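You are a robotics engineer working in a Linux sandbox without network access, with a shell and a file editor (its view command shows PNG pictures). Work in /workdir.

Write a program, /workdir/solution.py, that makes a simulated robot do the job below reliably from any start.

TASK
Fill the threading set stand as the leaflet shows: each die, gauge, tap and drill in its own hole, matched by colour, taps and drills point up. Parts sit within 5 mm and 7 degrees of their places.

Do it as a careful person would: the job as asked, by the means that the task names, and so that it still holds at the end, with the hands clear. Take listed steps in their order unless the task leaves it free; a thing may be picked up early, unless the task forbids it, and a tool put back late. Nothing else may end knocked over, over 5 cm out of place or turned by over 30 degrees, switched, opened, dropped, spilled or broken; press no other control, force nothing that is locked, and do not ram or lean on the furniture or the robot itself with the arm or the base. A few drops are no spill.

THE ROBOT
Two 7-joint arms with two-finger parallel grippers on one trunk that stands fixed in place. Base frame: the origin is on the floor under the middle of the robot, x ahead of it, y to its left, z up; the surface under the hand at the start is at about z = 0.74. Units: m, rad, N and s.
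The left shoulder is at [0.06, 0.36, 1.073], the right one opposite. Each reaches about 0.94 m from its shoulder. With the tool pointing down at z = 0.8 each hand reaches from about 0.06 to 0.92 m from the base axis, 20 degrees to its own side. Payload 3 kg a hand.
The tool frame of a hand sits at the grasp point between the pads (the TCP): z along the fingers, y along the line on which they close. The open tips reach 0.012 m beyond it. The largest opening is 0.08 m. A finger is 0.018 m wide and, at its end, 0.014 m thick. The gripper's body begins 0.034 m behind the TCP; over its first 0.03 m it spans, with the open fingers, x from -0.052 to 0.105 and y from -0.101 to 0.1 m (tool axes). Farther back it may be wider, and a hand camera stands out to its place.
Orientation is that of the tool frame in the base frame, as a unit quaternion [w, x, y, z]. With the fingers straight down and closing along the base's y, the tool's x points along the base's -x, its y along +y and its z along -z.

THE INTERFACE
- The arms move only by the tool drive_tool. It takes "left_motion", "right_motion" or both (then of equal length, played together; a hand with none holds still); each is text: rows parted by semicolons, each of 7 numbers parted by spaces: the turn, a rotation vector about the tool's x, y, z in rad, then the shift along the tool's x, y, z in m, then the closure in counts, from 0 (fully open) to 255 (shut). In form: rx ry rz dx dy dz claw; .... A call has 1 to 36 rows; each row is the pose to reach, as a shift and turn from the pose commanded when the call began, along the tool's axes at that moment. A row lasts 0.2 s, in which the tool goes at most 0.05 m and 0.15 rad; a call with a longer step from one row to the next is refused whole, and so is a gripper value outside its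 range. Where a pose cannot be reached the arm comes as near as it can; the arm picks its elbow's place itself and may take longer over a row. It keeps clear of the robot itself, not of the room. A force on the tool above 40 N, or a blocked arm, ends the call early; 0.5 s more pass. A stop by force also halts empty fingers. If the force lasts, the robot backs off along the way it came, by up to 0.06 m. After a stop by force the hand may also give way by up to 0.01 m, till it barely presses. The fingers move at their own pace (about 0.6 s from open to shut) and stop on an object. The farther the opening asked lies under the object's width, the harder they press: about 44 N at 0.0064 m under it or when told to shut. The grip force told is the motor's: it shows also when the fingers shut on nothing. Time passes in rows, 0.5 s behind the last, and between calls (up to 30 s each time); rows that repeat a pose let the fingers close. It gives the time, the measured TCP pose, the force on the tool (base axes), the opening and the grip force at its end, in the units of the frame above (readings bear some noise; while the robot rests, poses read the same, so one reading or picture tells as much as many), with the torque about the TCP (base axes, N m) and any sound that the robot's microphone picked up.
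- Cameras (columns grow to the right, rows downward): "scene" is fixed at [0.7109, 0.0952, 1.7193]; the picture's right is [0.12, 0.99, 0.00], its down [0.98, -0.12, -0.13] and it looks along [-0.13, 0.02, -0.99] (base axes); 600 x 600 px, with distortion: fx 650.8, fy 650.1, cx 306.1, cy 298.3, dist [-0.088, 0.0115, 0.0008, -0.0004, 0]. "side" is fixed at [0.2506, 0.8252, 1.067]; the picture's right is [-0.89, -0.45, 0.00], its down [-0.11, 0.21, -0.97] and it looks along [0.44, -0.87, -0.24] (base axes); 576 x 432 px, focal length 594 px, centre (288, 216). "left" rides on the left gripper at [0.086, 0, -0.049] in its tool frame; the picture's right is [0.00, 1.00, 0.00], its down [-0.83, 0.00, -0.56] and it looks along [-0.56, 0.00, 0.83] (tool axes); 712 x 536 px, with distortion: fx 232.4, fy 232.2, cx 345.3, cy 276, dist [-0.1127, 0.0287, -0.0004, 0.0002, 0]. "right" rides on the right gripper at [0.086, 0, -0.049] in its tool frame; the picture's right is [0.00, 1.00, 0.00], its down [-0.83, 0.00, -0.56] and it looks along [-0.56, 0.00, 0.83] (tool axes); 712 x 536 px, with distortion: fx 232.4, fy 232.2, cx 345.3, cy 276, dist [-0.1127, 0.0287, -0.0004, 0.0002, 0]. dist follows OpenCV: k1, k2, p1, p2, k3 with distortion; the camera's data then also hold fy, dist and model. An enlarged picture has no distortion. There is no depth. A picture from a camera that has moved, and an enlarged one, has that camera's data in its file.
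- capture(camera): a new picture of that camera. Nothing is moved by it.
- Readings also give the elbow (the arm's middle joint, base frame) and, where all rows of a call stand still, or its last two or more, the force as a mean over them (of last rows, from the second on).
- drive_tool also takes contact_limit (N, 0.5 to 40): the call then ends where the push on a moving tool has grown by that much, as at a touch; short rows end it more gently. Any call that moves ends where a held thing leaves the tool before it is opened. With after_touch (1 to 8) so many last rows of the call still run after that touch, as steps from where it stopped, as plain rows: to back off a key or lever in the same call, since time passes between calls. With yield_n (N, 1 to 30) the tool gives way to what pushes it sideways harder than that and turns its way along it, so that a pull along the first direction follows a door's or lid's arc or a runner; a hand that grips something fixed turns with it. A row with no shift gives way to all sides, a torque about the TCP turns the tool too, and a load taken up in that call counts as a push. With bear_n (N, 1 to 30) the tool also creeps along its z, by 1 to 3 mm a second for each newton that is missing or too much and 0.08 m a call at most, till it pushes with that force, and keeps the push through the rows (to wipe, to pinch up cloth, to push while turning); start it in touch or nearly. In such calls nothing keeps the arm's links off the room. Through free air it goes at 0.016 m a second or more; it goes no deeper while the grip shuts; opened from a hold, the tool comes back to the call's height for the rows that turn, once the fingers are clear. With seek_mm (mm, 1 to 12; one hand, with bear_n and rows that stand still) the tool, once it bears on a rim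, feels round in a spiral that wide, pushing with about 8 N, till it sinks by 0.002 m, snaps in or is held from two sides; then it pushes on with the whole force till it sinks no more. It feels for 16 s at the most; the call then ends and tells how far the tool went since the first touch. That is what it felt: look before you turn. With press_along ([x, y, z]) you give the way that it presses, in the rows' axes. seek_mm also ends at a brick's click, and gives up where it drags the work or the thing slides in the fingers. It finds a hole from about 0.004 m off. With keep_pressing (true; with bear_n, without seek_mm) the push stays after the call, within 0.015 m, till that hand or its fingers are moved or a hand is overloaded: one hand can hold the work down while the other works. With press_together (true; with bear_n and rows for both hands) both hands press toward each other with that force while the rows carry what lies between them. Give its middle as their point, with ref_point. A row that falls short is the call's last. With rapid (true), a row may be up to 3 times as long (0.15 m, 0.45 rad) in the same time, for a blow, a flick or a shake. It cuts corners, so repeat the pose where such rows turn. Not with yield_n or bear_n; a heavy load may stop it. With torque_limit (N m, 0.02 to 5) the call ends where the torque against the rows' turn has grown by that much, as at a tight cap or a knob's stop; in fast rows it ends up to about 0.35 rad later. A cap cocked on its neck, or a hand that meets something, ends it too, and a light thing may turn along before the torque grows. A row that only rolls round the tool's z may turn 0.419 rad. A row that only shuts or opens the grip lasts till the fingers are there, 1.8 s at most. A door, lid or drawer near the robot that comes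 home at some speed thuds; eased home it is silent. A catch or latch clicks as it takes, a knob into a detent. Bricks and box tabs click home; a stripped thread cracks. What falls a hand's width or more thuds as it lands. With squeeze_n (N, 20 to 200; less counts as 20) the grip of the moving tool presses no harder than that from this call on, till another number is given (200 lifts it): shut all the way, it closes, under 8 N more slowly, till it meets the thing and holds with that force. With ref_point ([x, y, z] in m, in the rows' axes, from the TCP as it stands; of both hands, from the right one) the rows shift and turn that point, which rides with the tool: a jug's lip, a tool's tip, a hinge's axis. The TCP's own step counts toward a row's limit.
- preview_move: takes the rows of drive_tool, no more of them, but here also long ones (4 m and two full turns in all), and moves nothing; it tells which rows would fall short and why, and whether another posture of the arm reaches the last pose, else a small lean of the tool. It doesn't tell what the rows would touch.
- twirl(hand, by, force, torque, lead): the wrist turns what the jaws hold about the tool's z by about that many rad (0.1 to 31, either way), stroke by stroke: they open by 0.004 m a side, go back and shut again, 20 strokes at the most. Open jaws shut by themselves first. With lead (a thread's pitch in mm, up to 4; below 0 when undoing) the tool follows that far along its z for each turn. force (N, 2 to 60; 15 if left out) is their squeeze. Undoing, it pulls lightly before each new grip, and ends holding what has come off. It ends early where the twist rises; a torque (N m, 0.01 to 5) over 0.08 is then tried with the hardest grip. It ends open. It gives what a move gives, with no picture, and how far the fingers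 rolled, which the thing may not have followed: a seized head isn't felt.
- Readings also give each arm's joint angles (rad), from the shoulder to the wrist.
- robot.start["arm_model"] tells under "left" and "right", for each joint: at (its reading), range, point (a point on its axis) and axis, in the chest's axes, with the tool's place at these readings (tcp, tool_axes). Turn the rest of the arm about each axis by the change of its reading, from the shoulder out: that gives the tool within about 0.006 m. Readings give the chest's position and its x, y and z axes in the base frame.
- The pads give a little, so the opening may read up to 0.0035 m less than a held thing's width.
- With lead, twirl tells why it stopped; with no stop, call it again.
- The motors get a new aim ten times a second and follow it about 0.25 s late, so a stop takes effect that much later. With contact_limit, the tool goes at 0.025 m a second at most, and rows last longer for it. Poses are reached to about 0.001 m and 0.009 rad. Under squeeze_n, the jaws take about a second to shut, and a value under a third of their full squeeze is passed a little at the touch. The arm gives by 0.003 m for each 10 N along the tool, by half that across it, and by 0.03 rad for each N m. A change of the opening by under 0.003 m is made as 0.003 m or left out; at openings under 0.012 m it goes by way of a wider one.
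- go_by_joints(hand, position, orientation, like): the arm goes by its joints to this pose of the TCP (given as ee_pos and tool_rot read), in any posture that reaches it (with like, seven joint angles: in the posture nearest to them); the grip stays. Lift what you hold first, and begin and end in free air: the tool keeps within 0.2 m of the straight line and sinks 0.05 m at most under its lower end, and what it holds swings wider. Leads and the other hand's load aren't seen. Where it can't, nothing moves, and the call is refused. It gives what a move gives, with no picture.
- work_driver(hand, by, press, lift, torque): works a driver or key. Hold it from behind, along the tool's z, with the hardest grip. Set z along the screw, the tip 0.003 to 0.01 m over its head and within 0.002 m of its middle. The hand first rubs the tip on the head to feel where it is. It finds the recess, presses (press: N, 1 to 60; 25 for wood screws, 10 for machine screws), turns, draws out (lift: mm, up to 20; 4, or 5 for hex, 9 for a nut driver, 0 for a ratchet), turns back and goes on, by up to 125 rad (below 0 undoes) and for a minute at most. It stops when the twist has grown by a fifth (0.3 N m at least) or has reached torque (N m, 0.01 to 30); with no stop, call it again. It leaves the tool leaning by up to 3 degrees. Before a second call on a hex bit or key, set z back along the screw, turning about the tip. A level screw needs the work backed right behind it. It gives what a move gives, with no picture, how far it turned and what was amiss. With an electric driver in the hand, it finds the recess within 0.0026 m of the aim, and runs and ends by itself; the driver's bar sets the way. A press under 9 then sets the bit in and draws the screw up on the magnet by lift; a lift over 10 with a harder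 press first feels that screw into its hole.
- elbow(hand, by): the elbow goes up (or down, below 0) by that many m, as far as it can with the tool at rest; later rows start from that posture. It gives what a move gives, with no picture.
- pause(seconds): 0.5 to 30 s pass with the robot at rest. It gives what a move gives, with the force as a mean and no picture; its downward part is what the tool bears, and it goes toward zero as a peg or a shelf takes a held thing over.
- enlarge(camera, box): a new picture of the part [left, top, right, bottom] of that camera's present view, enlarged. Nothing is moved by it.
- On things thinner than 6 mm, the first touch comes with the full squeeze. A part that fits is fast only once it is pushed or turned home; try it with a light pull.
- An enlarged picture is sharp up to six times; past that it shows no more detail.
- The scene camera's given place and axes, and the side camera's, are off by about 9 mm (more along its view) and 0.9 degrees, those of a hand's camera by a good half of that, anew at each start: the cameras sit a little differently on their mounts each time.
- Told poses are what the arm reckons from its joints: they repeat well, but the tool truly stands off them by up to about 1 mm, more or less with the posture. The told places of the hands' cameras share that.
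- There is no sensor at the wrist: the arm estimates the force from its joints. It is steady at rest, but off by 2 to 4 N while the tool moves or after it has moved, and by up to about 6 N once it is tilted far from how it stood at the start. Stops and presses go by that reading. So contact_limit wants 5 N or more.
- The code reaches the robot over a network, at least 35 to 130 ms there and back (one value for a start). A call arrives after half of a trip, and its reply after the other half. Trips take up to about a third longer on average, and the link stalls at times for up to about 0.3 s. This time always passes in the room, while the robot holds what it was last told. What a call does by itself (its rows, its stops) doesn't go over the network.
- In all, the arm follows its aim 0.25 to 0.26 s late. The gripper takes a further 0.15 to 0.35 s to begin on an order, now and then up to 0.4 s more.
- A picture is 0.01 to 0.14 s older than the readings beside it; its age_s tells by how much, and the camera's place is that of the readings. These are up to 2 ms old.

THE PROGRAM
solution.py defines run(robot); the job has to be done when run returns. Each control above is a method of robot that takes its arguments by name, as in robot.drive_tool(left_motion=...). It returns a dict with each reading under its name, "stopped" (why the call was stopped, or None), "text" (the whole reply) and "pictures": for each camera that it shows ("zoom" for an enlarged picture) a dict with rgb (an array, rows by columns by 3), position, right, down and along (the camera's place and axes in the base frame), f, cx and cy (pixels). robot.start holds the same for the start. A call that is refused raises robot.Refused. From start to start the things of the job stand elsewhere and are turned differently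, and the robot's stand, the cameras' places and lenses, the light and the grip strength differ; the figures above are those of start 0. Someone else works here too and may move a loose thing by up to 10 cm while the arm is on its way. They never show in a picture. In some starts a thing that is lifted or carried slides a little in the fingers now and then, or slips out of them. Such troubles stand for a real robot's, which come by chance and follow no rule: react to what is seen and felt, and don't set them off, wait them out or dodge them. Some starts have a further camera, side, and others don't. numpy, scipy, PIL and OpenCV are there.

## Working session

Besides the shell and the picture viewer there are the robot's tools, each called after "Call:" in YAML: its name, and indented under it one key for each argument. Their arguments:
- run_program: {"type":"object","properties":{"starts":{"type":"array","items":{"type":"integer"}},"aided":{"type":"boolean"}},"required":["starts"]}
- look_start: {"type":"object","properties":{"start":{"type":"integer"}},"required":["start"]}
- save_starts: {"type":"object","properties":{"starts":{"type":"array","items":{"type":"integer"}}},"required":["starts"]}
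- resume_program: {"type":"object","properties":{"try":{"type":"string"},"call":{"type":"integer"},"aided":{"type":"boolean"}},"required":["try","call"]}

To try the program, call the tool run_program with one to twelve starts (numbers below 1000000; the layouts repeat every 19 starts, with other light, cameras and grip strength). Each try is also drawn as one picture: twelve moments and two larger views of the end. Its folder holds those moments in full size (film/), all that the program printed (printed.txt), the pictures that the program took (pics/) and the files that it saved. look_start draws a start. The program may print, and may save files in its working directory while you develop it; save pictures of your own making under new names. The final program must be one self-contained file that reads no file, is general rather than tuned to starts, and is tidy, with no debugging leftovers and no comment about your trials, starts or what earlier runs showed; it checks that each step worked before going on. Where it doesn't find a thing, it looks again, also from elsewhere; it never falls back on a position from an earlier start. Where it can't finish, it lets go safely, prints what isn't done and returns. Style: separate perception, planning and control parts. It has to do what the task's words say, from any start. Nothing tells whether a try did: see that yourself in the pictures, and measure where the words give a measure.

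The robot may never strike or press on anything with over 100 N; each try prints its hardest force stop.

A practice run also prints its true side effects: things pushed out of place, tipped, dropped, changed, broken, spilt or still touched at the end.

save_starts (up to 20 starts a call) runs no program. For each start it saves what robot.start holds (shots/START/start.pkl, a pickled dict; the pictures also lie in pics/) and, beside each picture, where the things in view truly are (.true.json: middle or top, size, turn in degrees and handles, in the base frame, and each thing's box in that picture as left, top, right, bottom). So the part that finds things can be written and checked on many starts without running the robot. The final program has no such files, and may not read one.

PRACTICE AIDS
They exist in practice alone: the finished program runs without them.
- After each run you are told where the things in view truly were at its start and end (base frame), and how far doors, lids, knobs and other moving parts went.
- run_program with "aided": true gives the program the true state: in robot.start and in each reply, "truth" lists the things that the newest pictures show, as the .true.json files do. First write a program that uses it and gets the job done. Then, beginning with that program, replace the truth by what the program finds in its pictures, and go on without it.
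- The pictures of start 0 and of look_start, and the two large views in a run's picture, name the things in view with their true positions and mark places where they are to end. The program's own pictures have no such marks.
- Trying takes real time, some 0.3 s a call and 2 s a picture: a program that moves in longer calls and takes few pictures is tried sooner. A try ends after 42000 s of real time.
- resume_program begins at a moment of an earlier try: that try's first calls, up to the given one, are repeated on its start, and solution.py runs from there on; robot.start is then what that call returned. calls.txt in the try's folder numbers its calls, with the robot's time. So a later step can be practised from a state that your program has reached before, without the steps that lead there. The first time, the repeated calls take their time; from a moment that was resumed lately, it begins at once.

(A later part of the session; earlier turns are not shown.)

View /workdir/v/scene0.png

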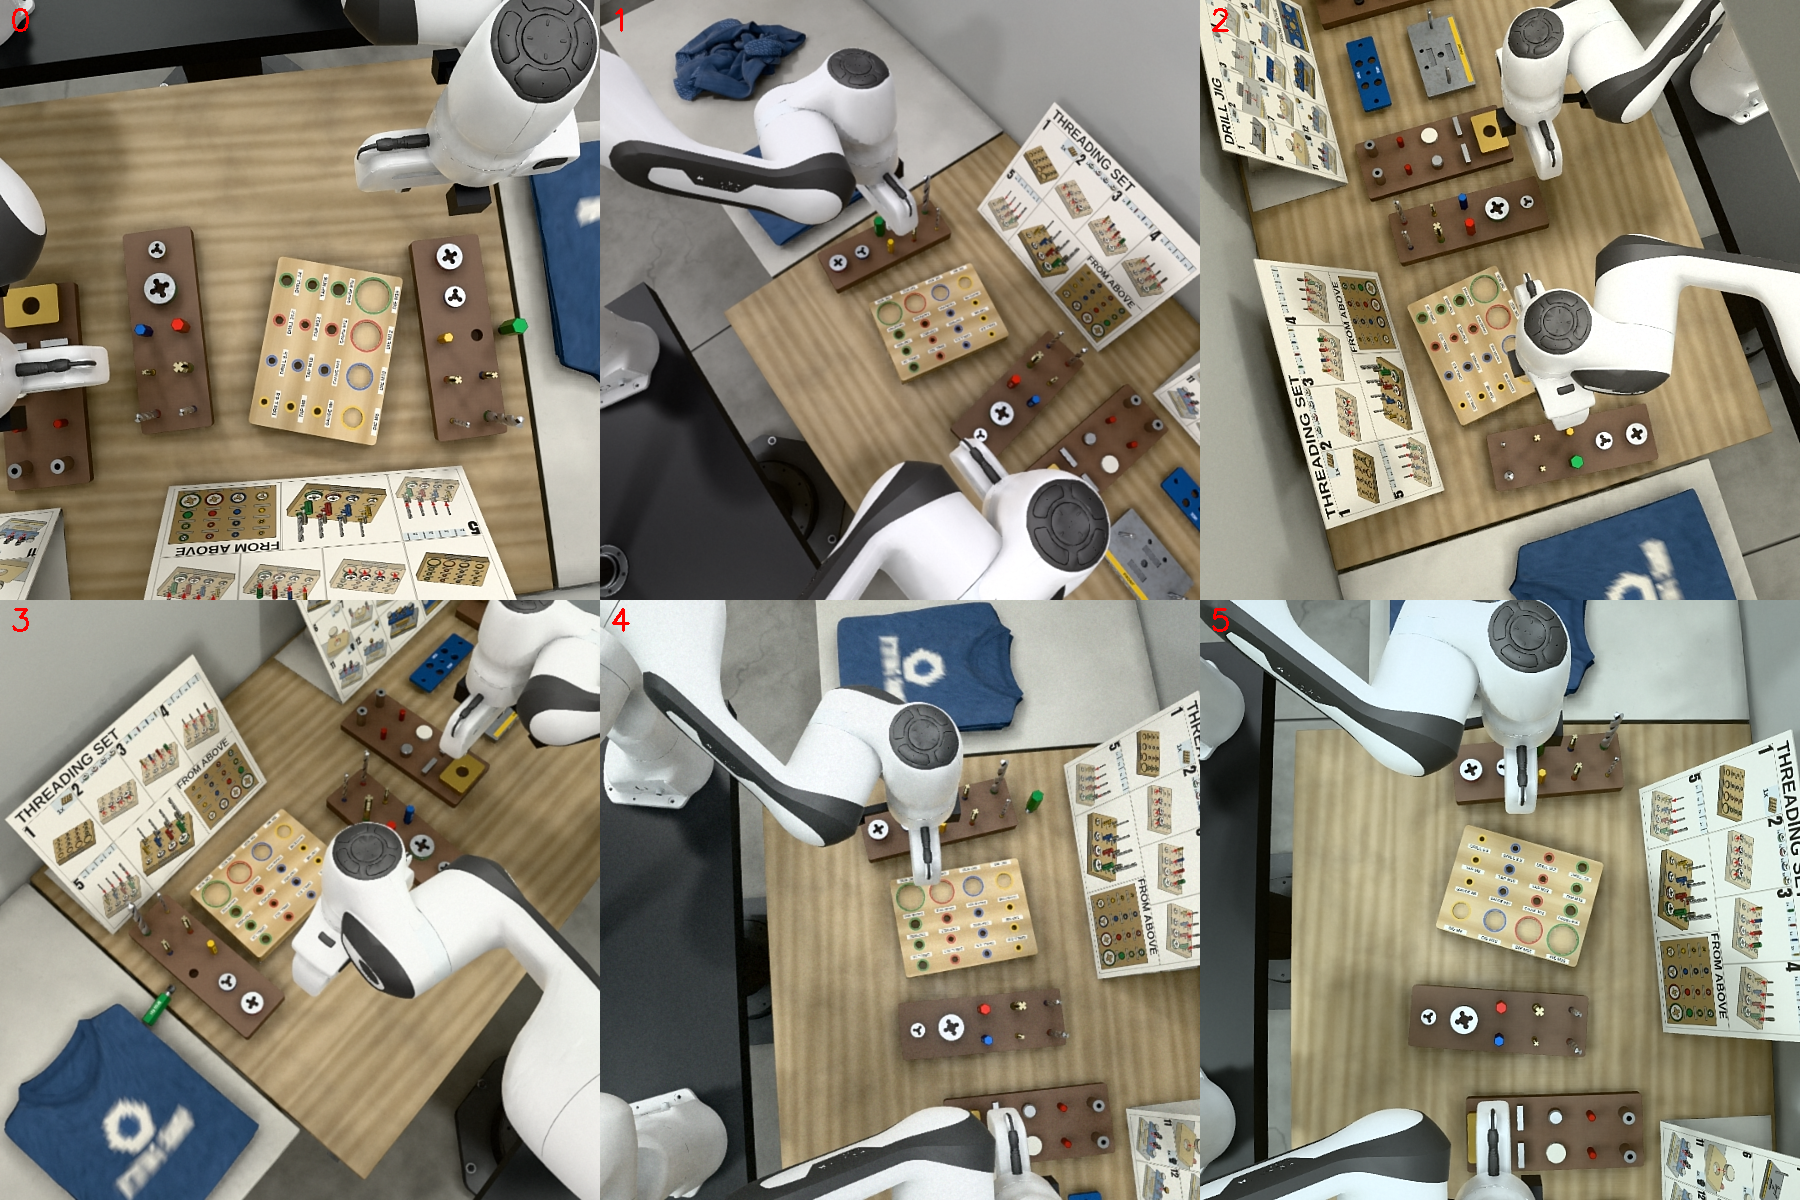

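View /workdir/v/scene1.png

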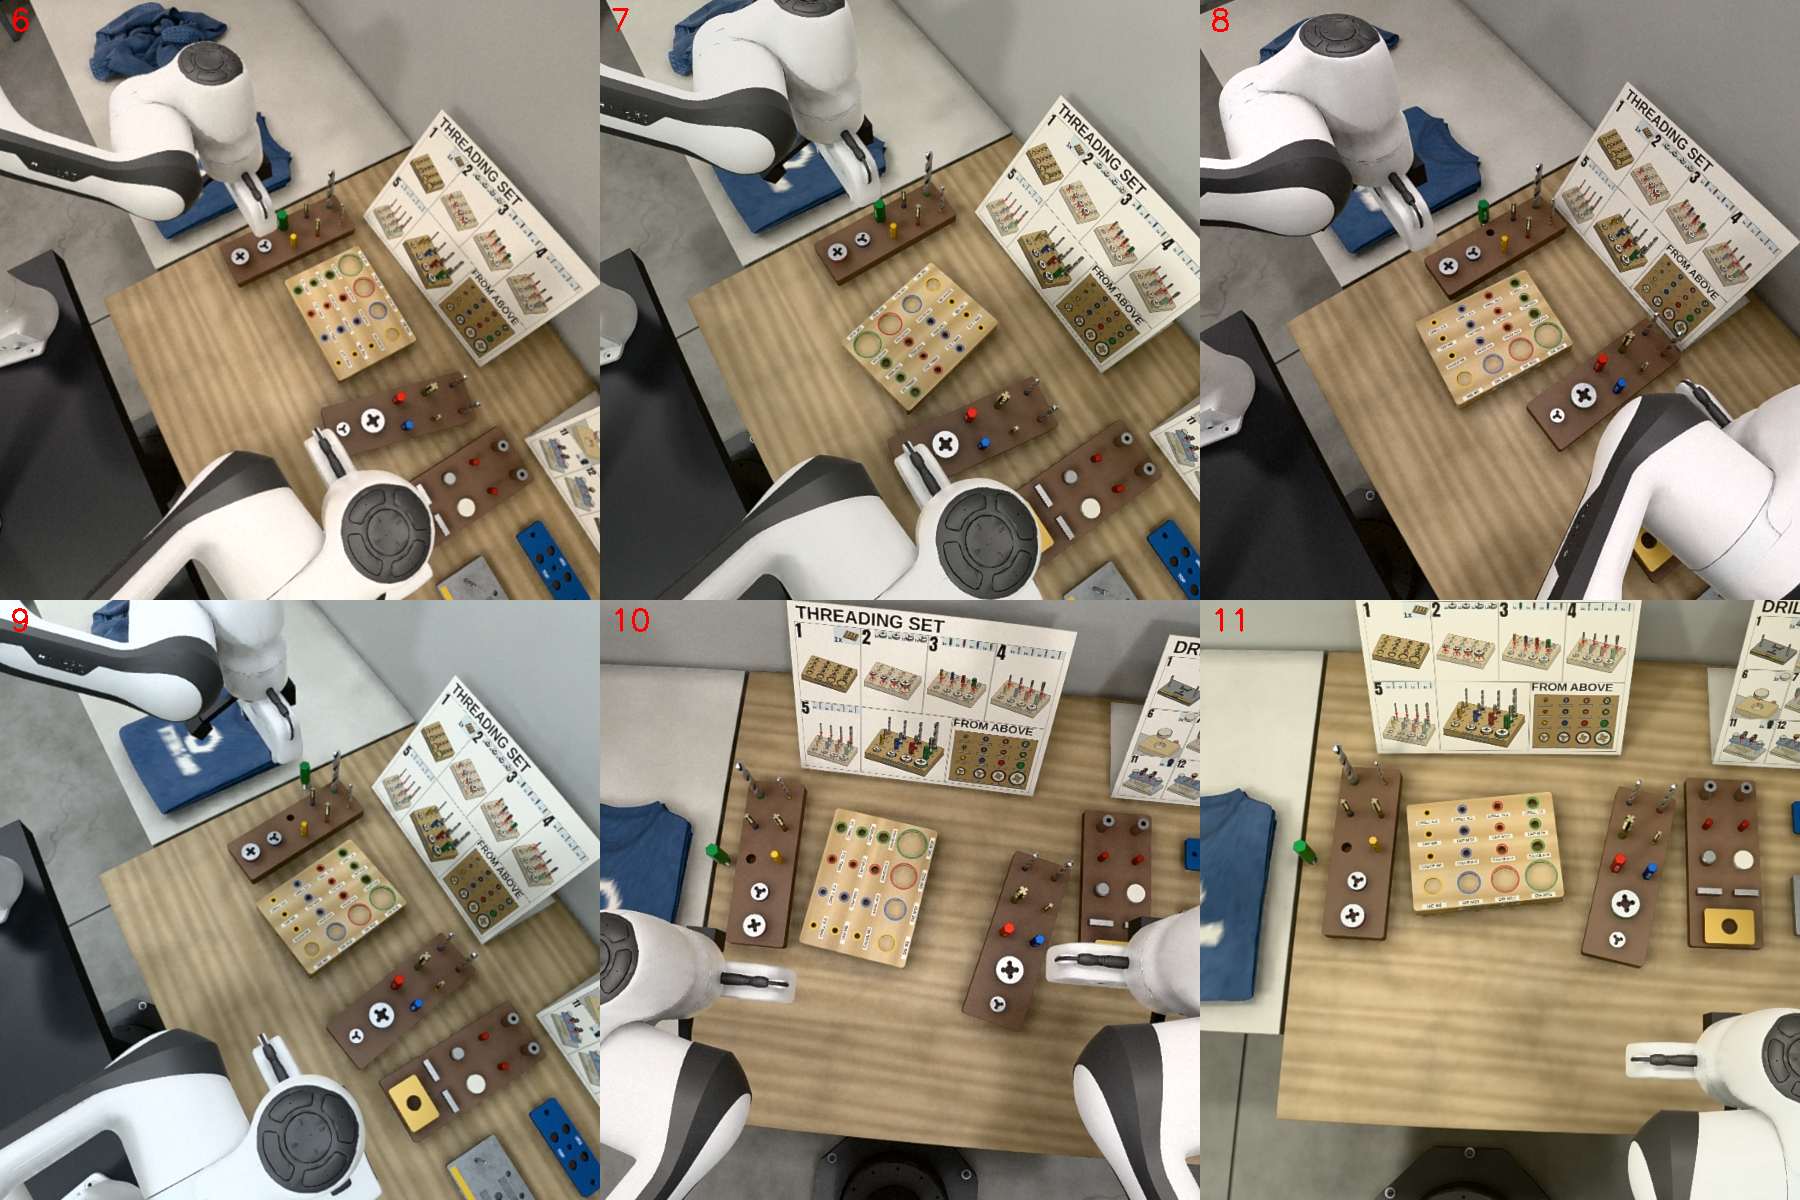

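View /workdir/v/scene2.png

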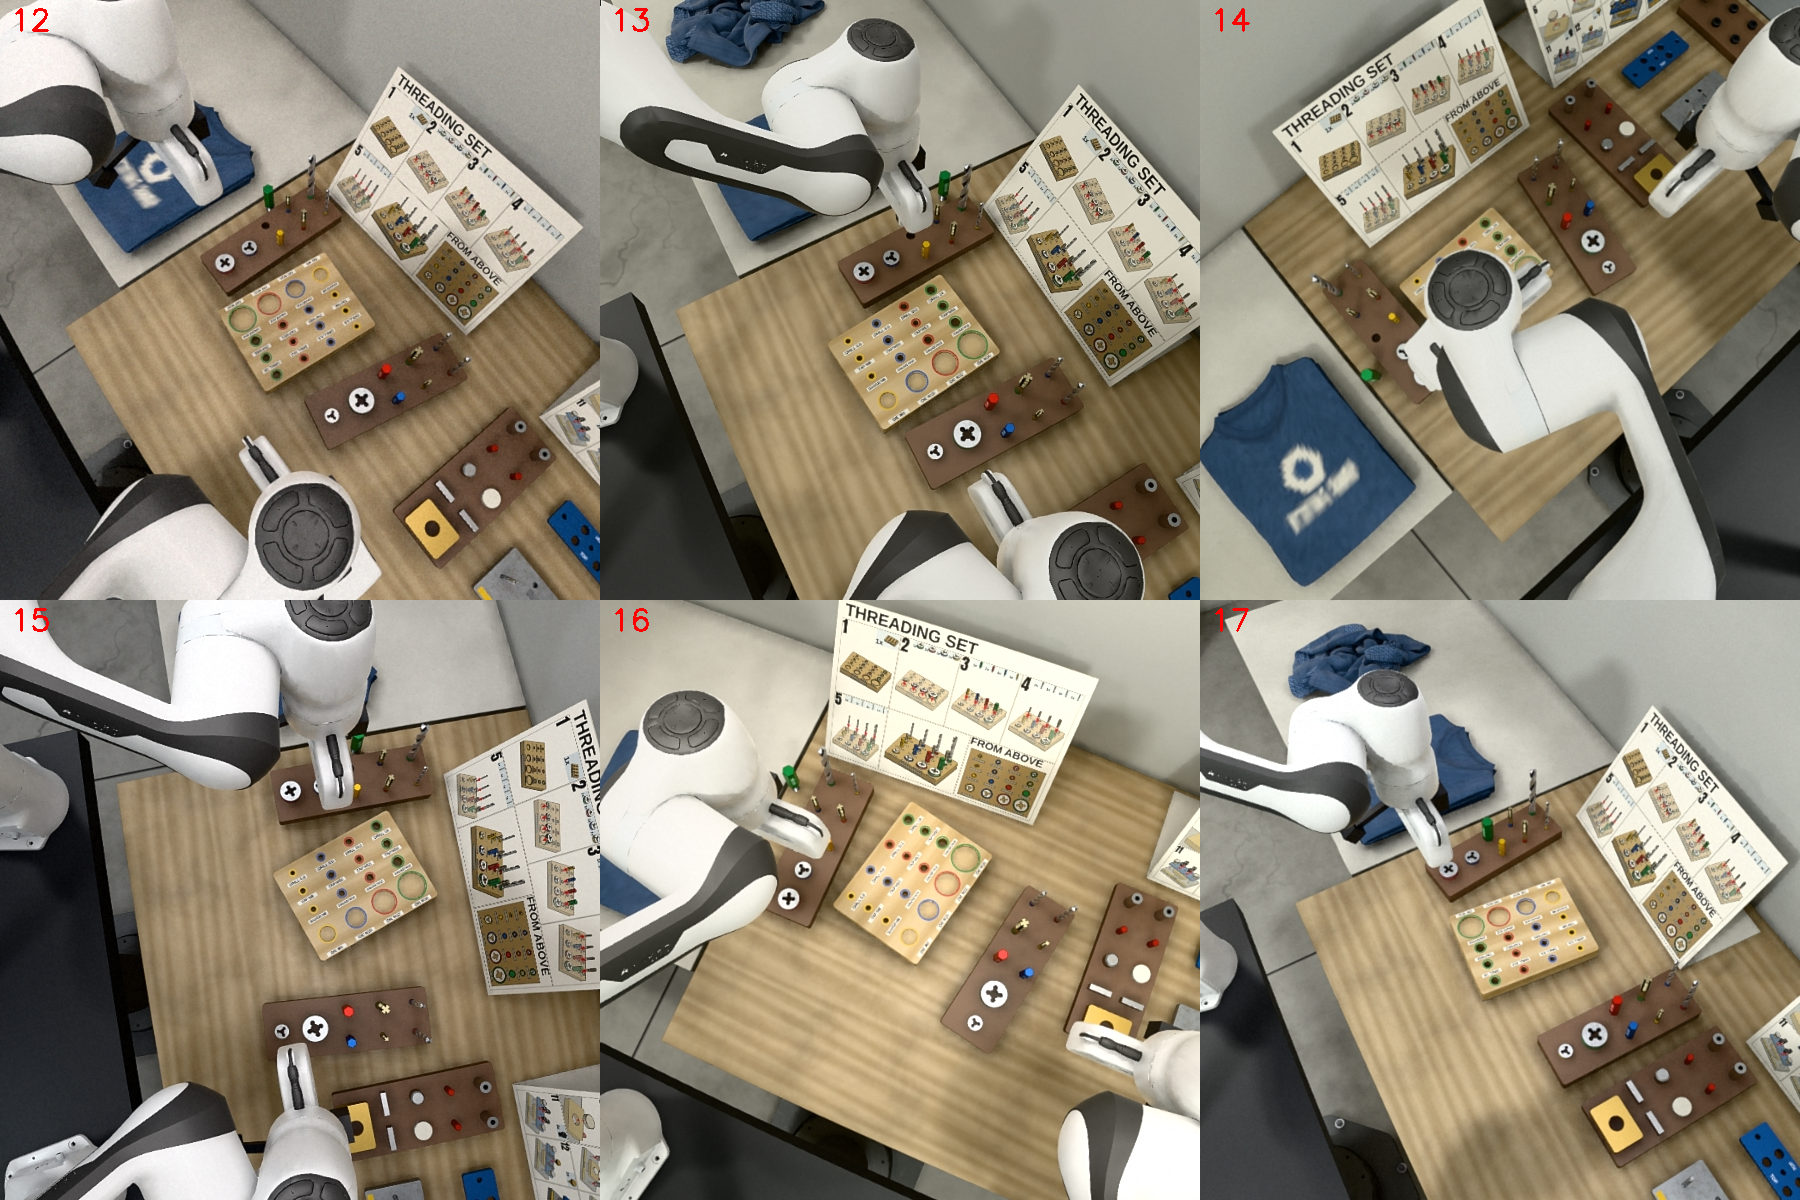

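```bash
cd /workdir; python3 -c "
import json,glob
for i in range(19):
    seen={}
    for f in sorted(glob.glob(f'shots/{i}/pics/*.true.json')):
        for t in json.load(open(f))['things']:
            seen[(t['name'],tuple(t['centre']))]=t
    print('---',i,len(seen))
    for k,t in sorted(seen.items()):
        if i<2 or 'stand' in k[0] or (('gauge' in k[0]) and max(t['size'])>0.0765) or t['tilt']!=0 or 'green-banded drill' in k[0] or 'yellow-banded round' in k[0] or 'red-banded round' in k[0]: print('  ',t['name'],t['centre'],t['size'],t['yaw'],t['tilt'],t['foot_top_z'], {a:b for a,b in t.items() if a not in ('name','centre','size','yaw','tilt','foot_top_z','box')})
"
```

```text
--- 0 16
   blue-banded drill bit [0.723, -0.065, 0.802] [0.008, 0.008, 0.117] -89.0 0 [0.744, 0.861] {}
   blue-banded round die [0.609, 0.322, 0.771] [0.03, 0.03, 0.011] -90.0 0 [0.766, 0.777] {}
   blue-banded thread tap [0.725, 0.348, 0.784] [0.01, 0.01, 0.08] -90.0 0 [0.744, 0.824] {}
   green-banded round die [0.549, -0.093, 0.775] [0.045, 0.044, 0.018] -89.0 0 [0.766, 0.784] {}
   green-banded thread tap [0.665, -0.066, 0.795] [0.015, 0.015, 0.102] -89.0 0 [0.744, 0.846] {}
   red-banded drill bit [0.724, -0.117, 0.81] [0.01, 0.01, 0.133] -89.0 0 [0.744, 0.877] {}
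   red-banded round die [0.551, 0.322, 0.773] [0.038, 0.037, 0.014] -90.0 0 [0.766, 0.78] {}
   red-banded thread tap [0.725, 0.296, 0.788] [0.012, 0.012, 0.089] -90.0 0 [0.744, 0.833] {}
   thread plug gauge [0.607, -0.066, 0.783] [0.018, 0.016, 0.074] -89.0 0 [0.746, 0.82] {}
   thread plug gauge [0.608, -0.118, 0.781] [0.016, 0.014, 0.07] -89.0 0 [0.746, 0.816] {}
   thread plug gauge [0.663, 0.395, 0.779] [0.023, 0.02, 0.078] 135.0 0 [0.74, 0.818] {}
   thread plug gauge [0.667, 0.296, 0.779] [0.014, 0.012, 0.066] -90.0 0 [0.746, 0.812] {}
   threading set stand [0.662, 0.131, 0.758] [0.24, 0.18, 0.036] 163.0 0 [0.74, 0.776] {}
   yellow-banded drill bit [0.783, 0.296, 0.798] [0.007, 0.007, 0.109] -90.0 0 [0.744, 0.853] {}
   yellow-banded round die [0.491, -0.094, 0.77] [0.025, 0.025, 0.009] -89.0 0 [0.766, 0.775] {}
   yellow-banded thread tap [0.666, -0.118, 0.78] [0.008, 0.008, 0.072] -89.0 0 [0.744, 0.816] {}
--- 1 16
   blue-banded drill bit [0.778, -0.167, 0.802] [0.008, 0.008, 0.117] -84.0 0 [0.744, 0.861] {}
   blue-banded round die [0.595, 0.237, 0.771] [0.03, 0.03, 0.011] -98.0 0 [0.766, 0.777] {}
   blue-banded thread tap [0.713, 0.247, 0.784] [0.01, 0.01, 0.08] -98.0 0 [0.744, 0.824] {}
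   green-banded round die [0.608, -0.212, 0.775] [0.045, 0.044, 0.018] -84.0 0 [0.766, 0.784] {}
   green-banded thread tap [0.721, -0.174, 0.795] [0.015, 0.015, 0.102] -84.0 0 [0.744, 0.846] {}
   red-banded drill bit [0.784, -0.219, 0.81] [0.01, 0.01, 0.133] -84.0 0 [0.744, 0.877] {}
   red-banded round die [0.537, 0.245, 0.773] [0.038, 0.037, 0.014] -98.0 0 [0.766, 0.78] {}
   red-banded thread tap [0.706, 0.196, 0.788] [0.012, 0.012, 0.089] -98.0 0 [0.744, 0.833] {}
   thread plug gauge [0.649, 0.203, 0.779] [0.014, 0.012, 0.066] -98.0 0 [0.746, 0.812] {}
   thread plug gauge [0.656, 0.255, 0.785] [0.023, 0.02, 0.078] -98.0 0 [0.746, 0.824] {}
   thread plug gauge [0.663, -0.18, 0.783] [0.018, 0.016, 0.074] -84.0 0 [0.746, 0.82] {}
   thread plug gauge [0.669, -0.232, 0.781] [0.016, 0.014, 0.07] -84.0 0 [0.746, 0.816] {}
   threading set stand [0.631, 0.014, 0.758] [0.24, 0.18, 0.036] 167.0 0 [0.74, 0.776] {}
   yellow-banded drill bit [0.764, 0.188, 0.798] [0.007, 0.007, 0.109] -98.0 0 [0.744, 0.853] {}
   yellow-banded round die [0.551, -0.219, 0.77] [0.025, 0.025, 0.009] -84.0 0 [0.766, 0.775] {}
   yellow-banded thread tap [0.727, -0.225, 0.78] [0.008, 0.008, 0.072] -84.0 0 [0.744, 0.816] {}
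--- 2 16
   red-banded round die [0.472, 0.245, 0.773] [0.038, 0.037, 0.014] -96.0 0 [0.766, 0.78] {}
   thread plug gauge [0.59, 0.259, 0.785] [0.023, 0.02, 0.078] -96.0 0 [0.746, 0.824] {}
   threading set stand [0.689, 0.01, 0.758] [0.24, 0.18, 0.036] -81.0 0 [0.74, 0.776] {}
   yellow-banded round die [0.526, -0.222, 0.77] [0.025, 0.025, 0.009] -92.0 0 [0.766, 0.775] {}
--- 3 16
   red-banded round die [0.651, 0.322, 0.773] [0.038, 0.037, 0.014] -90.0 0 [0.766, 0.78] {}
   thread plug gauge [0.777, 0.426, 0.75] [0.023, 0.02, 0.078] 8.0 90 [0.74, 0.76] {}
   threading set stand [0.779, 0.131, 0.758] [0.24, 0.18, 0.036] 87.0 0 [0.74, 0.776] {}
   yellow-banded round die [0.554, -0.094, 0.77] [0.025, 0.025, 0.009] -95.0 0 [0.766, 0.775] {}
--- 4 16
   red-banded round die [0.449, 0.172, 0.773] [0.038, 0.037, 0.014] -82.0 0 [0.766, 0.78] {}
   thread plug gauge [0.743, 0.196, 0.779] [0.023, 0.02, 0.078] 135.0 0 [0.74, 0.818] {}
   threading set stand [0.587, -0.005, 0.758] [0.24, 0.18, 0.036] -175.0 0 [0.74, 0.776] {}
   yellow-banded round die [0.487, -0.198, 0.77] [0.025, 0.025, 0.009] -90.0 0 [0.766, 0.775] {}
--- 5 16
   red-banded round die [0.539, 0.223, 0.773] [0.038, 0.037, 0.014] -86.0 0 [0.766, 0.78] {}
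   thread plug gauge [0.652, 0.257, 0.785] [0.023, 0.02, 0.078] -86.0 0 [0.746, 0.824] {}
   threading set stand [0.617, 0.008, 0.758] [0.24, 0.18, 0.036] -17.0 0 [0.74, 0.776] {}
   yellow-banded round die [0.463, -0.188, 0.77] [0.025, 0.025, 0.009] -95.0 0 [0.766, 0.775] {}
--- 6 16
   red-banded round die [0.531, 0.24, 0.773] [0.038, 0.037, 0.014] -92.0 0 [0.766, 0.78] {}
   thread plug gauge [0.647, 0.262, 0.785] [0.023, 0.02, 0.078] -92.0 0 [0.746, 0.824] {}
   threading set stand [0.672, 0.022, 0.758] [0.24, 0.18, 0.036] 88.0 0 [0.74, 0.776] {}
   yellow-banded round die [0.539, -0.177, 0.77] [0.025, 0.025, 0.009] -105.0 0 [0.766, 0.775] {}
--- 7 16
   red-banded round die [0.532, 0.23, 0.773] [0.038, 0.037, 0.014] -88.0 0 [0.766, 0.78] {}
   thread plug gauge [0.647, 0.259, 0.785] [0.023, 0.02, 0.078] -88.0 0 [0.746, 0.824] {}
   threading set stand [0.585, 0.001, 0.758] [0.24, 0.18, 0.036] -167.0 0 [0.74, 0.776] {}
   yellow-banded round die [0.455, -0.187, 0.77] [0.025, 0.025, 0.009] -98.0 0 [0.766, 0.775] {}
--- 8 16
   red-banded round die [0.551, 0.322, 0.773] [0.038, 0.037, 0.014] -90.0 0 [0.766, 0.78] {}
   thread plug gauge [0.676, 0.385, 0.779] [0.023, 0.02, 0.078] -18.0 0 [0.74, 0.818] {}
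   threading set stand [0.545, 0.155, 0.758] [0.24, 0.18, 0.036] -5.0 0 [0.74, 0.776] {}
   yellow-banded round die [0.551, -0.036, 0.77] [0.025, 0.025, 0.009] -89.0 0 [0.766, 0.775] {}
--- 9 16
   red-banded round die [0.578, 0.133, 0.773] [0.038, 0.037, 0.014] -84.0 0 [0.766, 0.78] {}
   thread plug gauge [0.767, 0.241, 0.779] [0.023, 0.02, 0.078] 76.0 0 [0.74, 0.818] {}
   threading set stand [0.665, -0.045, 0.758] [0.24, 0.18, 0.036] 7.0 0 [0.74, 0.776] {}
   yellow-banded round die [0.574, -0.287, 0.77] [0.025, 0.025, 0.009] -82.0 0 [0.766, 0.775] {}
--- 10 16
   red-banded round die [0.651, 0.272, 0.773] [0.038, 0.037, 0.014] -90.0 0 [0.766, 0.78] {}
   thread plug gauge [0.764, 0.35, 0.779] [0.023, 0.02, 0.078] 76.0 0 [0.74, 0.818] {}
   threading set stand [0.736, 0.089, 0.758] [0.24, 0.18, 0.036] -9.0 0 [0.74, 0.776] {}
   yellow-banded round die [0.559, -0.138, 0.77] [0.025, 0.025, 0.009] -104.0 0 [0.766, 0.775] {}
--- 11 16
   red-banded round die [0.643, 0.165, 0.773] [0.038, 0.037, 0.014] -91.0 0 [0.766, 0.78] {}
   thread plug gauge [0.744, 0.25, 0.779] [0.023, 0.02, 0.078] -123.0 0 [0.74, 0.818] {}
   threading set stand [0.761, -0.037, 0.758] [0.24, 0.18, 0.036] -82.0 0 [0.74, 0.776] {}
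   yellow-banded round die [0.623, -0.253, 0.77] [0.025, 0.025, 0.009] -101.0 0 [0.766, 0.775] {}
--- 12 16
   red-banded round die [0.601, 0.172, 0.773] [0.038, 0.037, 0.014] -90.0 0 [0.766, 0.78] {}
   thread plug gauge [0.755, 0.238, 0.779] [0.023, 0.02, 0.078] 178.0 0 [0.74, 0.818] {}
   threading set stand [0.645, -0.003, 0.758] [0.24, 0.18, 0.036] 175.0 0 [0.74, 0.776] {}
   yellow-banded round die [0.585, -0.185, 0.77] [0.025, 0.025, 0.009] -102.0 0 [0.766, 0.775] {}
--- 13 16
   red-banded round die [0.562, 0.299, 0.773] [0.038, 0.037, 0.014] -87.0 0 [0.766, 0.78] {}
   thread plug gauge [0.784, 0.389, 0.779] [0.023, 0.02, 0.078] -11.0 0 [0.74, 0.818] {}
   threading set stand [0.571, 0.129, 0.758] [0.24, 0.18, 0.036] 5.0 0 [0.74, 0.776] {}
   yellow-banded round die [0.516, -0.04, 0.77] [0.025, 0.025, 0.009] -92.0 0 [0.766, 0.775] {}
--- 14 16
   red-banded round die [0.601, 0.322, 0.773] [0.038, 0.037, 0.014] -90.0 0 [0.766, 0.78] {}
   thread plug gauge [0.664, 0.396, 0.779] [0.023, 0.02, 0.078] -108.0 0 [0.74, 0.818] {}
   threading set stand [0.675, 0.131, 0.758] [0.24, 0.18, 0.036] -89.0 0 [0.74, 0.776] {}
   yellow-banded round die [0.525, -0.075, 0.77] [0.025, 0.025, 0.009] -100.0 0 [0.766, 0.775] {}
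--- 15 16
   red-banded round die [0.551, 0.272, 0.773] [0.038, 0.037, 0.014] -90.0 0 [0.766, 0.78] {}
   thread plug gauge [0.688, 0.342, 0.779] [0.023, 0.02, 0.078] 16.0 0 [0.74, 0.818] {}
   threading set stand [0.633, 0.082, 0.758] [0.24, 0.18, 0.036] 19.0 0 [0.74, 0.776] {}
   yellow-banded round die [0.457, -0.147, 0.77] [0.025, 0.025, 0.009] -95.0 0 [0.766, 0.775] {}
--- 16 16
   red-banded round die [0.541, 0.258, 0.773] [0.038, 0.037, 0.014] -90.0 0 [0.766, 0.78] {}
   thread plug gauge [0.746, 0.351, 0.779] [0.023, 0.02, 0.078] -40.0 0 [0.74, 0.818] {}
   threading set stand [0.659, 0.07, 0.758] [0.24, 0.18, 0.036] -12.0 0 [0.74, 0.776] {}
   yellow-banded round die [0.472, -0.122, 0.77] [0.025, 0.025, 0.009] -101.0 0 [0.766, 0.775] {}
--- 17 16
   red-banded round die [0.583, 0.309, 0.773] [0.038, 0.037, 0.014] -83.0 0 [0.766, 0.78] {}
   thread plug gauge [0.695, 0.349, 0.785] [0.023, 0.02, 0.078] -83.0 0 [0.746, 0.824] {}
   threading set stand [0.643, 0.107, 0.758] [0.24, 0.18, 0.036] 174.0 0 [0.74, 0.776] {}
   yellow-banded round die [0.593, -0.135, 0.77] [0.025, 0.025, 0.009] -92.0 0 [0.766, 0.775] {}
--- 18 16
   red-banded round die [0.646, 0.266, 0.773] [0.038, 0.037, 0.014] -90.0 0 [0.766, 0.78] {}
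   thread plug gauge [0.777, 0.351, 0.779] [0.023, 0.02, 0.078] -14.0 0 [0.74, 0.818] {}
   threading set stand [0.789, 0.063, 0.758] [0.24, 0.18, 0.036] -102.0 0 [0.74, 0.776] {}
   yellow-banded round die [0.612, -0.148, 0.77] [0.025, 0.025, 0.009] -93.0 0 [0.766, 0.775] {}
```

Call:
look_start:
  start: 3

```text
time_s: 0.0
left_ee_pos: [0.5387, 0.2121, 1.0655]
left_tool_rot: [0.0, 0.0, 1.0, 0.0]
left_wrist_force: [0.0, 0.0, 0.0]
left_wrist_torque: [0.0, 0.0, 0.0]
left_opening: 0.0799
left_gripper_force: 0.2
left_joint angles: [0.173, -0.133, 0.124, 2.236, 0.019, 1.037, 0.286]
left_elbow: [0.097, 0.3431, 1.3972]
right_ee_pos: [0.6138, -0.1956, 1.0449]
right_tool_rot: [0.0, -0.001, 1.0, 0.0]
right_wrist_force: [0.0, 0.0, 0.0]
right_wrist_torque: [0.0, 0.0, 0.0]
right_opening: 0.0799
right_gripper_force: 0.0
right_joint angles: [0.211, 0.113, 0.079, 1.995, -0.01, 1.033, 0.295]
right_elbow: [0.1729, -0.3291, 1.378]
chest position: [0.0001, -0.0, 1.073]
chest axes: [[1.0, 0.0, 0.0], [0.0, 1.0, 0.0], [0.0, 0.0, 1.0]]
pictures: runs/002_start3/pics/000_scene.png, runs/002_start3/pics/000_right.png, runs/002_start3/pics/000_left.png, runs/002_start3/pics/000_side.png
```

View /workdir/runs/002_start3/pics/000_scene.png

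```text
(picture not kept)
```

View /workdir/shots/3/pics/000_side.png

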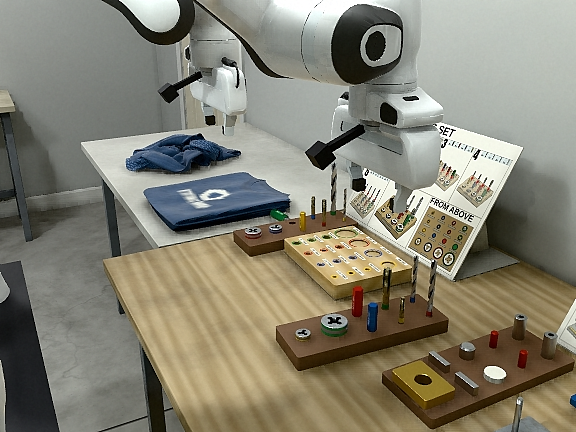

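Call:
save_starts:
  starts: [19,20,21,22,23,24,25,26,27,28,29,30,31,32,33,34,35,36,37,41]

```text
shots/19: start.pkl, pics/000_scene.true.json, pics/000_right.true.json, pics/000_left.true.json, pics/000_side.true.json
shots/20: start.pkl, pics/000_scene.true.json, pics/000_right.true.json, pics/000_left.true.json, pics/000_side.true.json
shots/21: start.pkl, pics/000_scene.true.json, pics/000_right.true.json, pics/000_left.true.json, pics/000_side.true.json
shots/22: start.pkl, pics/000_scene.true.json, pics/000_right.true.json, pics/000_left.true.json, pics/000_side.true.json
shots/23: start.pkl, pics/000_scene.true.json, pics/000_right.true.json, pics/000_left.true.json, pics/000_side.true.json
shots/24: start.pkl, pics/000_scene.true.json, pics/000_right.true.json, pics/000_left.true.json, pics/000_side.true.json
shots/25: start.pkl, pics/000_scene.true.json, pics/000_right.true.json, pics/000_left.true.json, pics/000_side.true.json
shots/26: start.pkl, pics/000_scene.true.json, pics/000_right.true.json, pics/000_left.true.json, pics/000_side.true.json
shots/27: start.pkl, pics/000_scene.true.json, pics/000_right.true.json, pics/000_left.true.json, pics/000_side.true.json
shots/28: start.pkl, pics/000_scene.true.json, pics/000_right.true.json, pics/000_left.true.json, pics/000_side.true.json
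shots/29: start.pkl, pics/000_scene.true.json, pics/000_right.true.json, pics/000_left.true.json, pics/000_side.true.json
shots/30: start.pkl, pics/000_scene.true.json, pics/000_right.true.json, pics/000_left.true.json, pics/000_side.true.json
shots/31: start.pkl, pics/000_scene.true.json, pics/000_right.true.json, pics/000_left.true.json, pics/000_side.true.json
shots/32: start.pkl, pics/000_scene.true.json, pics/000_right.true.json, pics/000_left.true.json, pics/000_side.true.json
shots/33: start.pkl, pics/000_scene.true.json, pics/000_right.true.json, pics/000_left.true.json, pics/000_side.true.json
shots/34: start.pkl, pics/000_scene.true.json, pics/000_right.true.json, pics/000_left.true.json, pics/000_side.true.json
shots/35: start.pkl, pics/000_scene.true.json, pics/000_right.true.json, pics/000_left.true.json, pics/000_side.true.json
shots/36: start.pkl, pics/000_scene.true.json, pics/000_right.true.json, pics/000_left.true.json, pics/000_side.true.json
shots/37: start.pkl, pics/000_scene.true.json, pics/000_right.true.json, pics/000_left.true.json, pics/000_side.true.json
shots/41: start.pkl, pics/000_scene.true.json, pics/000_right.true.json, pics/000_left.true.json, pics/000_side.true.json
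```

```bash
cd /workdir; python3 -c "
import json,glob,pickle
for i in list(range(19,38))+[41]:
    seen={}
    for f in sorted(glob.glob(f'shots/{i}/pics/*.true.json')):
        for t in json.load(open(f))['things']:
            seen[(t['name'],tuple(t['centre']))]=t
    s=pickle.load(open(f'shots/{i}/start.pkl','rb'))
    print('---',i,i%19,len(seen),s['left_ee_pos'],s['right_ee_pos'],s['pictures']['scene']['position'],s['pictures']['scene']['f'],s['pictures']['left']['f'],s['pictures']['left']['rgb'].shape)
    for k,t in sorted(seen.items()):
        if 'stand' in k[0] or (('gauge' in k[0]) and max(t['size'])>0.0765) or t['tilt']!=0 or 'green-banded drill' in k[0] or 'yellow-banded round' in k[0] or 'red-banded round' in k[0]: print('  ',t['name'],t['centre'],t['yaw'],t['tilt'],t['foot_top_z'])
"
```

```text
--- 19 0 16 [0.6176, 0.3094, 1.0703] [0.5466, -0.1761, 0.9942] [0.3333 0.016  1.6818] 511.1 232.4 (536, 712, 3)
   red-banded round die [0.551, 0.322, 0.773] -90.0 0 [0.766, 0.78]
   thread plug gauge [0.663, 0.395, 0.779] 135.0 0 [0.74, 0.818]
   threading set stand [0.662, 0.131, 0.758] 163.0 0 [0.74, 0.776]
   yellow-banded round die [0.491, -0.094, 0.77] -89.0 0 [0.766, 0.775]
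--- 20 1 16 [0.5033, 0.1032, 1.089] [0.5217, -0.2381, 1.0817] [0.4825 0.1743 1.7364] 451.5 232.4 (536, 712, 3)
   red-banded round die [0.537, 0.245, 0.773] -98.0 0 [0.766, 0.78]
   thread plug gauge [0.656, 0.255, 0.785] -98.0 0 [0.746, 0.824]
   threading set stand [0.631, 0.014, 0.758] 167.0 0 [0.74, 0.776]
   yellow-banded round die [0.551, -0.219, 0.77] -84.0 0 [0.766, 0.775]
--- 21 2 16 [0.5663, 0.1804, 1.0174] [0.5612, -0.3369, 1.0612] [ 0.5909 -0.2246  1.7586] 551.5 232.4 (536, 712, 3)
   red-banded round die [0.472, 0.245, 0.773] -96.0 0 [0.766, 0.78]
   thread plug gauge [0.59, 0.259, 0.785] -96.0 0 [0.746, 0.824]
   threading set stand [0.689, 0.01, 0.758] -81.0 0 [0.74, 0.776]
   yellow-banded round die [0.526, -0.222, 0.77] -92.0 0 [0.766, 0.775]
--- 22 3 16 [0.566, 0.2871, 1.0063] [0.5768, -0.1898, 1.0391] [0.5183 0.1071 1.7275] 609.1 232.4 (536, 712, 3)
   red-banded round die [0.651, 0.322, 0.773] -90.0 0 [0.766, 0.78]
   thread plug gauge [0.777, 0.426, 0.75] 8.0 90 [0.74, 0.76]
   threading set stand [0.779, 0.131, 0.758] 87.0 0 [0.74, 0.776]
   yellow-banded round die [0.554, -0.094, 0.77] -95.0 0 [0.766, 0.775]
--- 23 4 16 [0.5342, 0.1554, 1.0247] [0.5431, -0.2731, 1.0142] [8.2270e-01 5.0000e-04 1.7295e+00] 640.9 232.4 (536, 712, 3)
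   red-banded round die [0.449, 0.172, 0.773] -82.0 0 [0.766, 0.78]
   thread plug gauge [0.743, 0.196, 0.779] 135.0 0 [0.74, 0.818]
   threading set stand [0.587, -0.005, 0.758] -175.0 0 [0.74, 0.776]
   yellow-banded round die [0.487, -0.198, 0.77] -90.0 0 [0.766, 0.775]
--- 24 5 16 [0.6338, 0.1177, 1.0627] [0.4317, -0.2837, 1.0571] [0.8393 0.07   1.6776] 577.7 232.4 (536, 712, 3)
   red-banded round die [0.539, 0.223, 0.773] -86.0 0 [0.766, 0.78]
   thread plug gauge [0.652, 0.257, 0.785] -86.0 0 [0.746, 0.824]
   threading set stand [0.617, 0.008, 0.758] -17.0 0 [0.74, 0.776]
   yellow-banded round die [0.463, -0.188, 0.77] -95.0 0 [0.766, 0.775]
--- 25 6 16 [0.5688, 0.1241, 1.0907] [0.6183, -0.3155, 1.0663] [0.6544 0.0031 1.7447] 547.5 232.4 (536, 712, 3)
   red-banded round die [0.531, 0.24, 0.773] -92.0 0 [0.766, 0.78]
   thread plug gauge [0.648, 0.262, 0.785] -92.0 0 [0.746, 0.824]
   threading set stand [0.672, 0.022, 0.758] 88.0 0 [0.74, 0.776]
   yellow-banded round die [0.539, -0.177, 0.77] -105.0 0 [0.766, 0.775]
--- 26 7 16 [0.5993, 0.2118, 1.0132] [0.5946, -0.3668, 1.0803] [ 0.2852 -0.1286  1.7175] 523.6 232.4 (536, 712, 3)
   red-banded round die [0.532, 0.23, 0.773] -88.0 0 [0.766, 0.78]
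   thread plug gauge [0.647, 0.259, 0.785] -88.0 0 [0.746, 0.824]
   threading set stand [0.585, 0.001, 0.758] -167.0 0 [0.74, 0.776]
   yellow-banded round die [0.455, -0.187, 0.77] -98.0 0 [0.766, 0.775]
--- 27 8 16 [0.4436, 0.2658, 1.0775] [0.6215, -0.1391, 1.0392] [0.4535 0.0759 1.7072] 470.2 232.4 (536, 712, 3)
   red-banded round die [0.551, 0.322, 0.773] -90.0 0 [0.766, 0.78]
   thread plug gauge [0.676, 0.385, 0.779] -19.0 0 [0.74, 0.818]
   threading set stand [0.545, 0.155, 0.758] -5.0 0 [0.74, 0.776]
   yellow-banded round die [0.551, -0.036, 0.77] -89.0 0 [0.766, 0.775]
--- 28 9 16 [0.4829, 0.0478, 1.0135] [0.5062, -0.3329, 1.0666] [0.5058 0.027  1.7135] 631.7 232.4 (536, 712, 3)
   red-banded round die [0.578, 0.133, 0.773] -84.0 0 [0.766, 0.78]
   thread plug gauge [0.767, 0.241, 0.779] 76.0 0 [0.74, 0.818]
   threading set stand [0.665, -0.045, 0.758] 7.0 0 [0.74, 0.776]
   yellow-banded round die [0.574, -0.287, 0.77] -82.0 0 [0.766, 0.775]
--- 29 10 16 [0.6631, 0.2017, 1.0914] [0.5036, -0.2294, 1.0973] [ 0.8013 -0.0572  2.0852] 732.6 232.4 (536, 712, 3)
   red-banded round die [0.651, 0.272, 0.773] -90.0 0 [0.766, 0.78]
   thread plug gauge [0.764, 0.349, 0.779] 76.0 0 [0.74, 0.818]
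   threading set stand [0.736, 0.089, 0.758] -9.0 0 [0.74, 0.776]
   yellow-banded round die [0.559, -0.138, 0.77] -104.0 0 [0.766, 0.775]
--- 30 11 16 [0.419, 0.5775, 1.0457] [0.5088, -0.3905, 1.0108] [0.2996 0.2697 2.2134] 735.3 232.4 (536, 712, 3)
   red-banded round die [0.643, 0.165, 0.773] -91.0 0 [0.766, 0.78]
   thread plug gauge [0.744, 0.25, 0.779] -123.0 0 [0.74, 0.818]
   threading set stand [0.761, -0.037, 0.758] -82.0 0 [0.74, 0.776]
   yellow-banded round die [0.623, -0.253, 0.77] -101.0 0 [0.766, 0.775]
--- 31 12 16 [0.6157, 0.1699, 1.0856] [0.5283, -0.3736, 1.0019] [ 0.4002 -0.2288  1.6811] 501.9 232.4 (536, 712, 3)
   red-banded round die [0.601, 0.172, 0.773] -90.0 0 [0.766, 0.78]
   thread plug gauge [0.755, 0.238, 0.779] 178.0 0 [0.74, 0.818]
   threading set stand [0.645, -0.003, 0.758] 175.0 0 [0.74, 0.776]
   yellow-banded round die [0.585, -0.185, 0.77] -102.0 0 [0.766, 0.775]
--- 32 13 16 [0.5463, 0.2495, 0.9945] [0.5255, -0.1931, 1.0936] [0.621  0.2789 1.7272] 554.8 232.4 (536, 712, 3)
   red-banded round die [0.563, 0.299, 0.773] -87.0 0 [0.766, 0.78]
   thread plug gauge [0.784, 0.388, 0.779] -11.0 0 [0.74, 0.818]
   threading set stand [0.571, 0.129, 0.758] 5.0 0 [0.74, 0.776]
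   yellow-banded round die [0.516, -0.04, 0.77] -92.0 0 [0.766, 0.775]
--- 33 14 16 [0.6064, 0.2781, 1.0941] [0.5814, -0.1946, 1.0149] [ 0.7101 -0.0483  1.7136] 583.9 232.4 (536, 712, 3)
   red-banded round die [0.601, 0.322, 0.773] -90.0 0 [0.766, 0.78]
   thread plug gauge [0.664, 0.396, 0.779] -108.0 0 [0.74, 0.818]
   threading set stand [0.675, 0.131, 0.758] -89.0 0 [0.74, 0.776]
   yellow-banded round die [0.525, -0.075, 0.77] -100.0 0 [0.766, 0.775]
--- 34 15 16 [0.5088, 0.1988, 1.0303] [0.5776, -0.2467, 1.0994] [0.4501 0.2118 1.7032] 502.0 232.4 (536, 712, 3)
   red-banded round die [0.551, 0.272, 0.773] -90.0 0 [0.766, 0.78]
   thread plug gauge [0.688, 0.342, 0.779] 16.0 0 [0.74, 0.818]
   threading set stand [0.633, 0.082, 0.758] 19.0 0 [0.74, 0.776]
   yellow-banded round die [0.457, -0.147, 0.77] -95.0 0 [0.766, 0.775]
--- 35 16 16 [0.4861, 0.1743, 1.0699] [0.5372, -0.2487, 1.0268] [ 0.3843 -0.0651  1.7075] 651.8 232.4 (536, 712, 3)
   red-banded round die [0.541, 0.258, 0.773] -90.0 0 [0.766, 0.78]
   thread plug gauge [0.746, 0.351, 0.779] -40.0 0 [0.74, 0.818]
   threading set stand [0.659, 0.07, 0.758] -12.0 0 [0.74, 0.776]
   yellow-banded round die [0.472, -0.122, 0.77] -101.0 0 [0.766, 0.775]
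--- 36 17 16 [0.6371, 0.2686, 1.0846] [0.6197, -0.2652, 1.041] [ 0.6746 -0.0828  1.7546] 534.9 232.4 (536, 712, 3)
   red-banded round die [0.583, 0.309, 0.773] -83.0 0 [0.766, 0.78]
   thread plug gauge [0.695, 0.349, 0.785] -83.0 0 [0.746, 0.824]
   threading set stand [0.643, 0.107, 0.758] 174.0 0 [0.74, 0.776]
   yellow-banded round die [0.593, -0.135, 0.77] -92.0 0 [0.766, 0.775]
--- 37 18 16 [0.3816, 0.6296, 1.0402] [0.5408, -0.3109, 1.0189] [ 0.3095 -0.0037  1.8499] 719.7 232.4 (536, 712, 3)
   red-banded round die [0.646, 0.266, 0.773] -90.0 0 [0.766, 0.78]
   thread plug gauge [0.777, 0.351, 0.779] -14.0 0 [0.74, 0.818]
   threading set stand [0.789, 0.063, 0.758] -102.0 0 [0.74, 0.776]
   yellow-banded round die [0.612, -0.148, 0.77] -93.0 0 [0.766, 0.775]
--- 41 3 16 [0.5795, 0.2742, 1.0197] [0.6224, -0.2693, 1.0906] [0.5175 0.0582 1.769 ] 636.0 232.4 (536, 712, 3)
   red-banded round die [0.651, 0.322, 0.773] -90.0 0 [0.766, 0.78]
   thread plug gauge [0.777, 0.426, 0.75] 8.0 90 [0.74, 0.76]
   threading set stand [0.779, 0.131, 0.758] 87.0 0 [0.74, 0.776]
   yellow-banded round die [0.554, -0.094, 0.77] -95.0 0 [0.766, 0.775]
```

```bash
cd /workdir; cat > solution.py <<'EOF'
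import numpy as np, pickle, time, os, sys
from scipy.spatial.transform import Rotation as Rot
import cv2

def pose(r, h):
    q = r[h+'_tool_rot']
    return np.array(r[h+'_ee_pos']), Rot.from_quat([q[1], q[2], q[3], q[0]]).as_matrix()

def down(yaw=0, tilt=0):
    R = np.diag([-1., 1, -1])
    return Rot.from_euler('z', yaw).as_matrix() @ R @ Rot.from_euler('y', tilt).as_matrix()

class B:
    def __init__(s, robot):
        s.robot = robot; s.r = robot.start; s.claw = {'left': 0, 'right': 0}; s.n = 0
    def move(s, h, p, R, **kw):
        p0, R0 = pose(s.r, h)
        d = R0.T @ (np.array(p) - p0); w = Rot.from_matrix(R0.T @ R).as_rotvec()
        n = int(max(1, np.ceil(np.linalg.norm(d)/0.04), np.ceil(np.linalg.norm(w)/0.12)))
        rows = ';'.join(' '.join('%.5f' % v for v in list(w*k/n)+list(d*k/n))+' %d' % s.claw[h] for k in range(1, n+1))
        t = time.time()
        s.r = s.robot.drive_tool(**{h+'_motion': rows}, **kw)
        p1, R1 = pose(s.r, h)
        print('move', h, n, np.round((p1-p)*1000, 2), np.round(Rot.from_matrix(R.T@R1).as_rotvec(), 4), s.r['stopped'], list(s.r.get('pictures', {})), round(time.time()-t, 2), s.r['time_s'])
    def snap(s, cam, box=None, name=''):
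        t = time.time()
        r = s.robot.capture(camera=cam) if box is None else s.robot.enlarge(camera=cam, box=box)
        print('snap', s.n, name, cam, box, {k: {a: (b if a != 'rgb' else b.shape) for a, b in v.items()} for k, v in r['pictures'].items()}, round(time.time()-t, 2))
        pickle.dump(r, open('snap%02d.pkl' % s.n, 'wb')); s.n += 1
        return r

def run(robot):
    print(os.getcwd(), os.listdir('.'), dir(robot))
    b = B(robot)
    print(robot.start.keys())
    b.move('left', [0.45, 0.45, 1.05], down())
    print(b.r['text'])
    b.move('right', [0.45, -0.45, 1.05], down())
    r = b.snap('scene')
    print(r.keys(), r['text'])
    r = b.snap('scene', [240, 250, 420, 450])
    print(r.keys(), r['text'])
    b.snap('scene', [250, 260, 350, 360])
    b.snap('scene', [400, 220, 560, 450])
    b.snap('scene', [90, 220, 250, 450])
    b.move('left', [0.68, 0.13, 0.97], down())
    b.snap('left')
    b.snap('left', [200, 80, 500, 380])
    b.move('left', [0.70, 0.13, 0.97], down(0, 0.55))
    b.snap('left')
    b.snap('left', [156, 120, 556, 420])
    b.move('left', [0.70, 0.13, 0.97], down(0, -0.55))
    b.snap('left')
    b.snap('left', [156, 120, 556, 420])
EOF
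```

```text
(no output)
```

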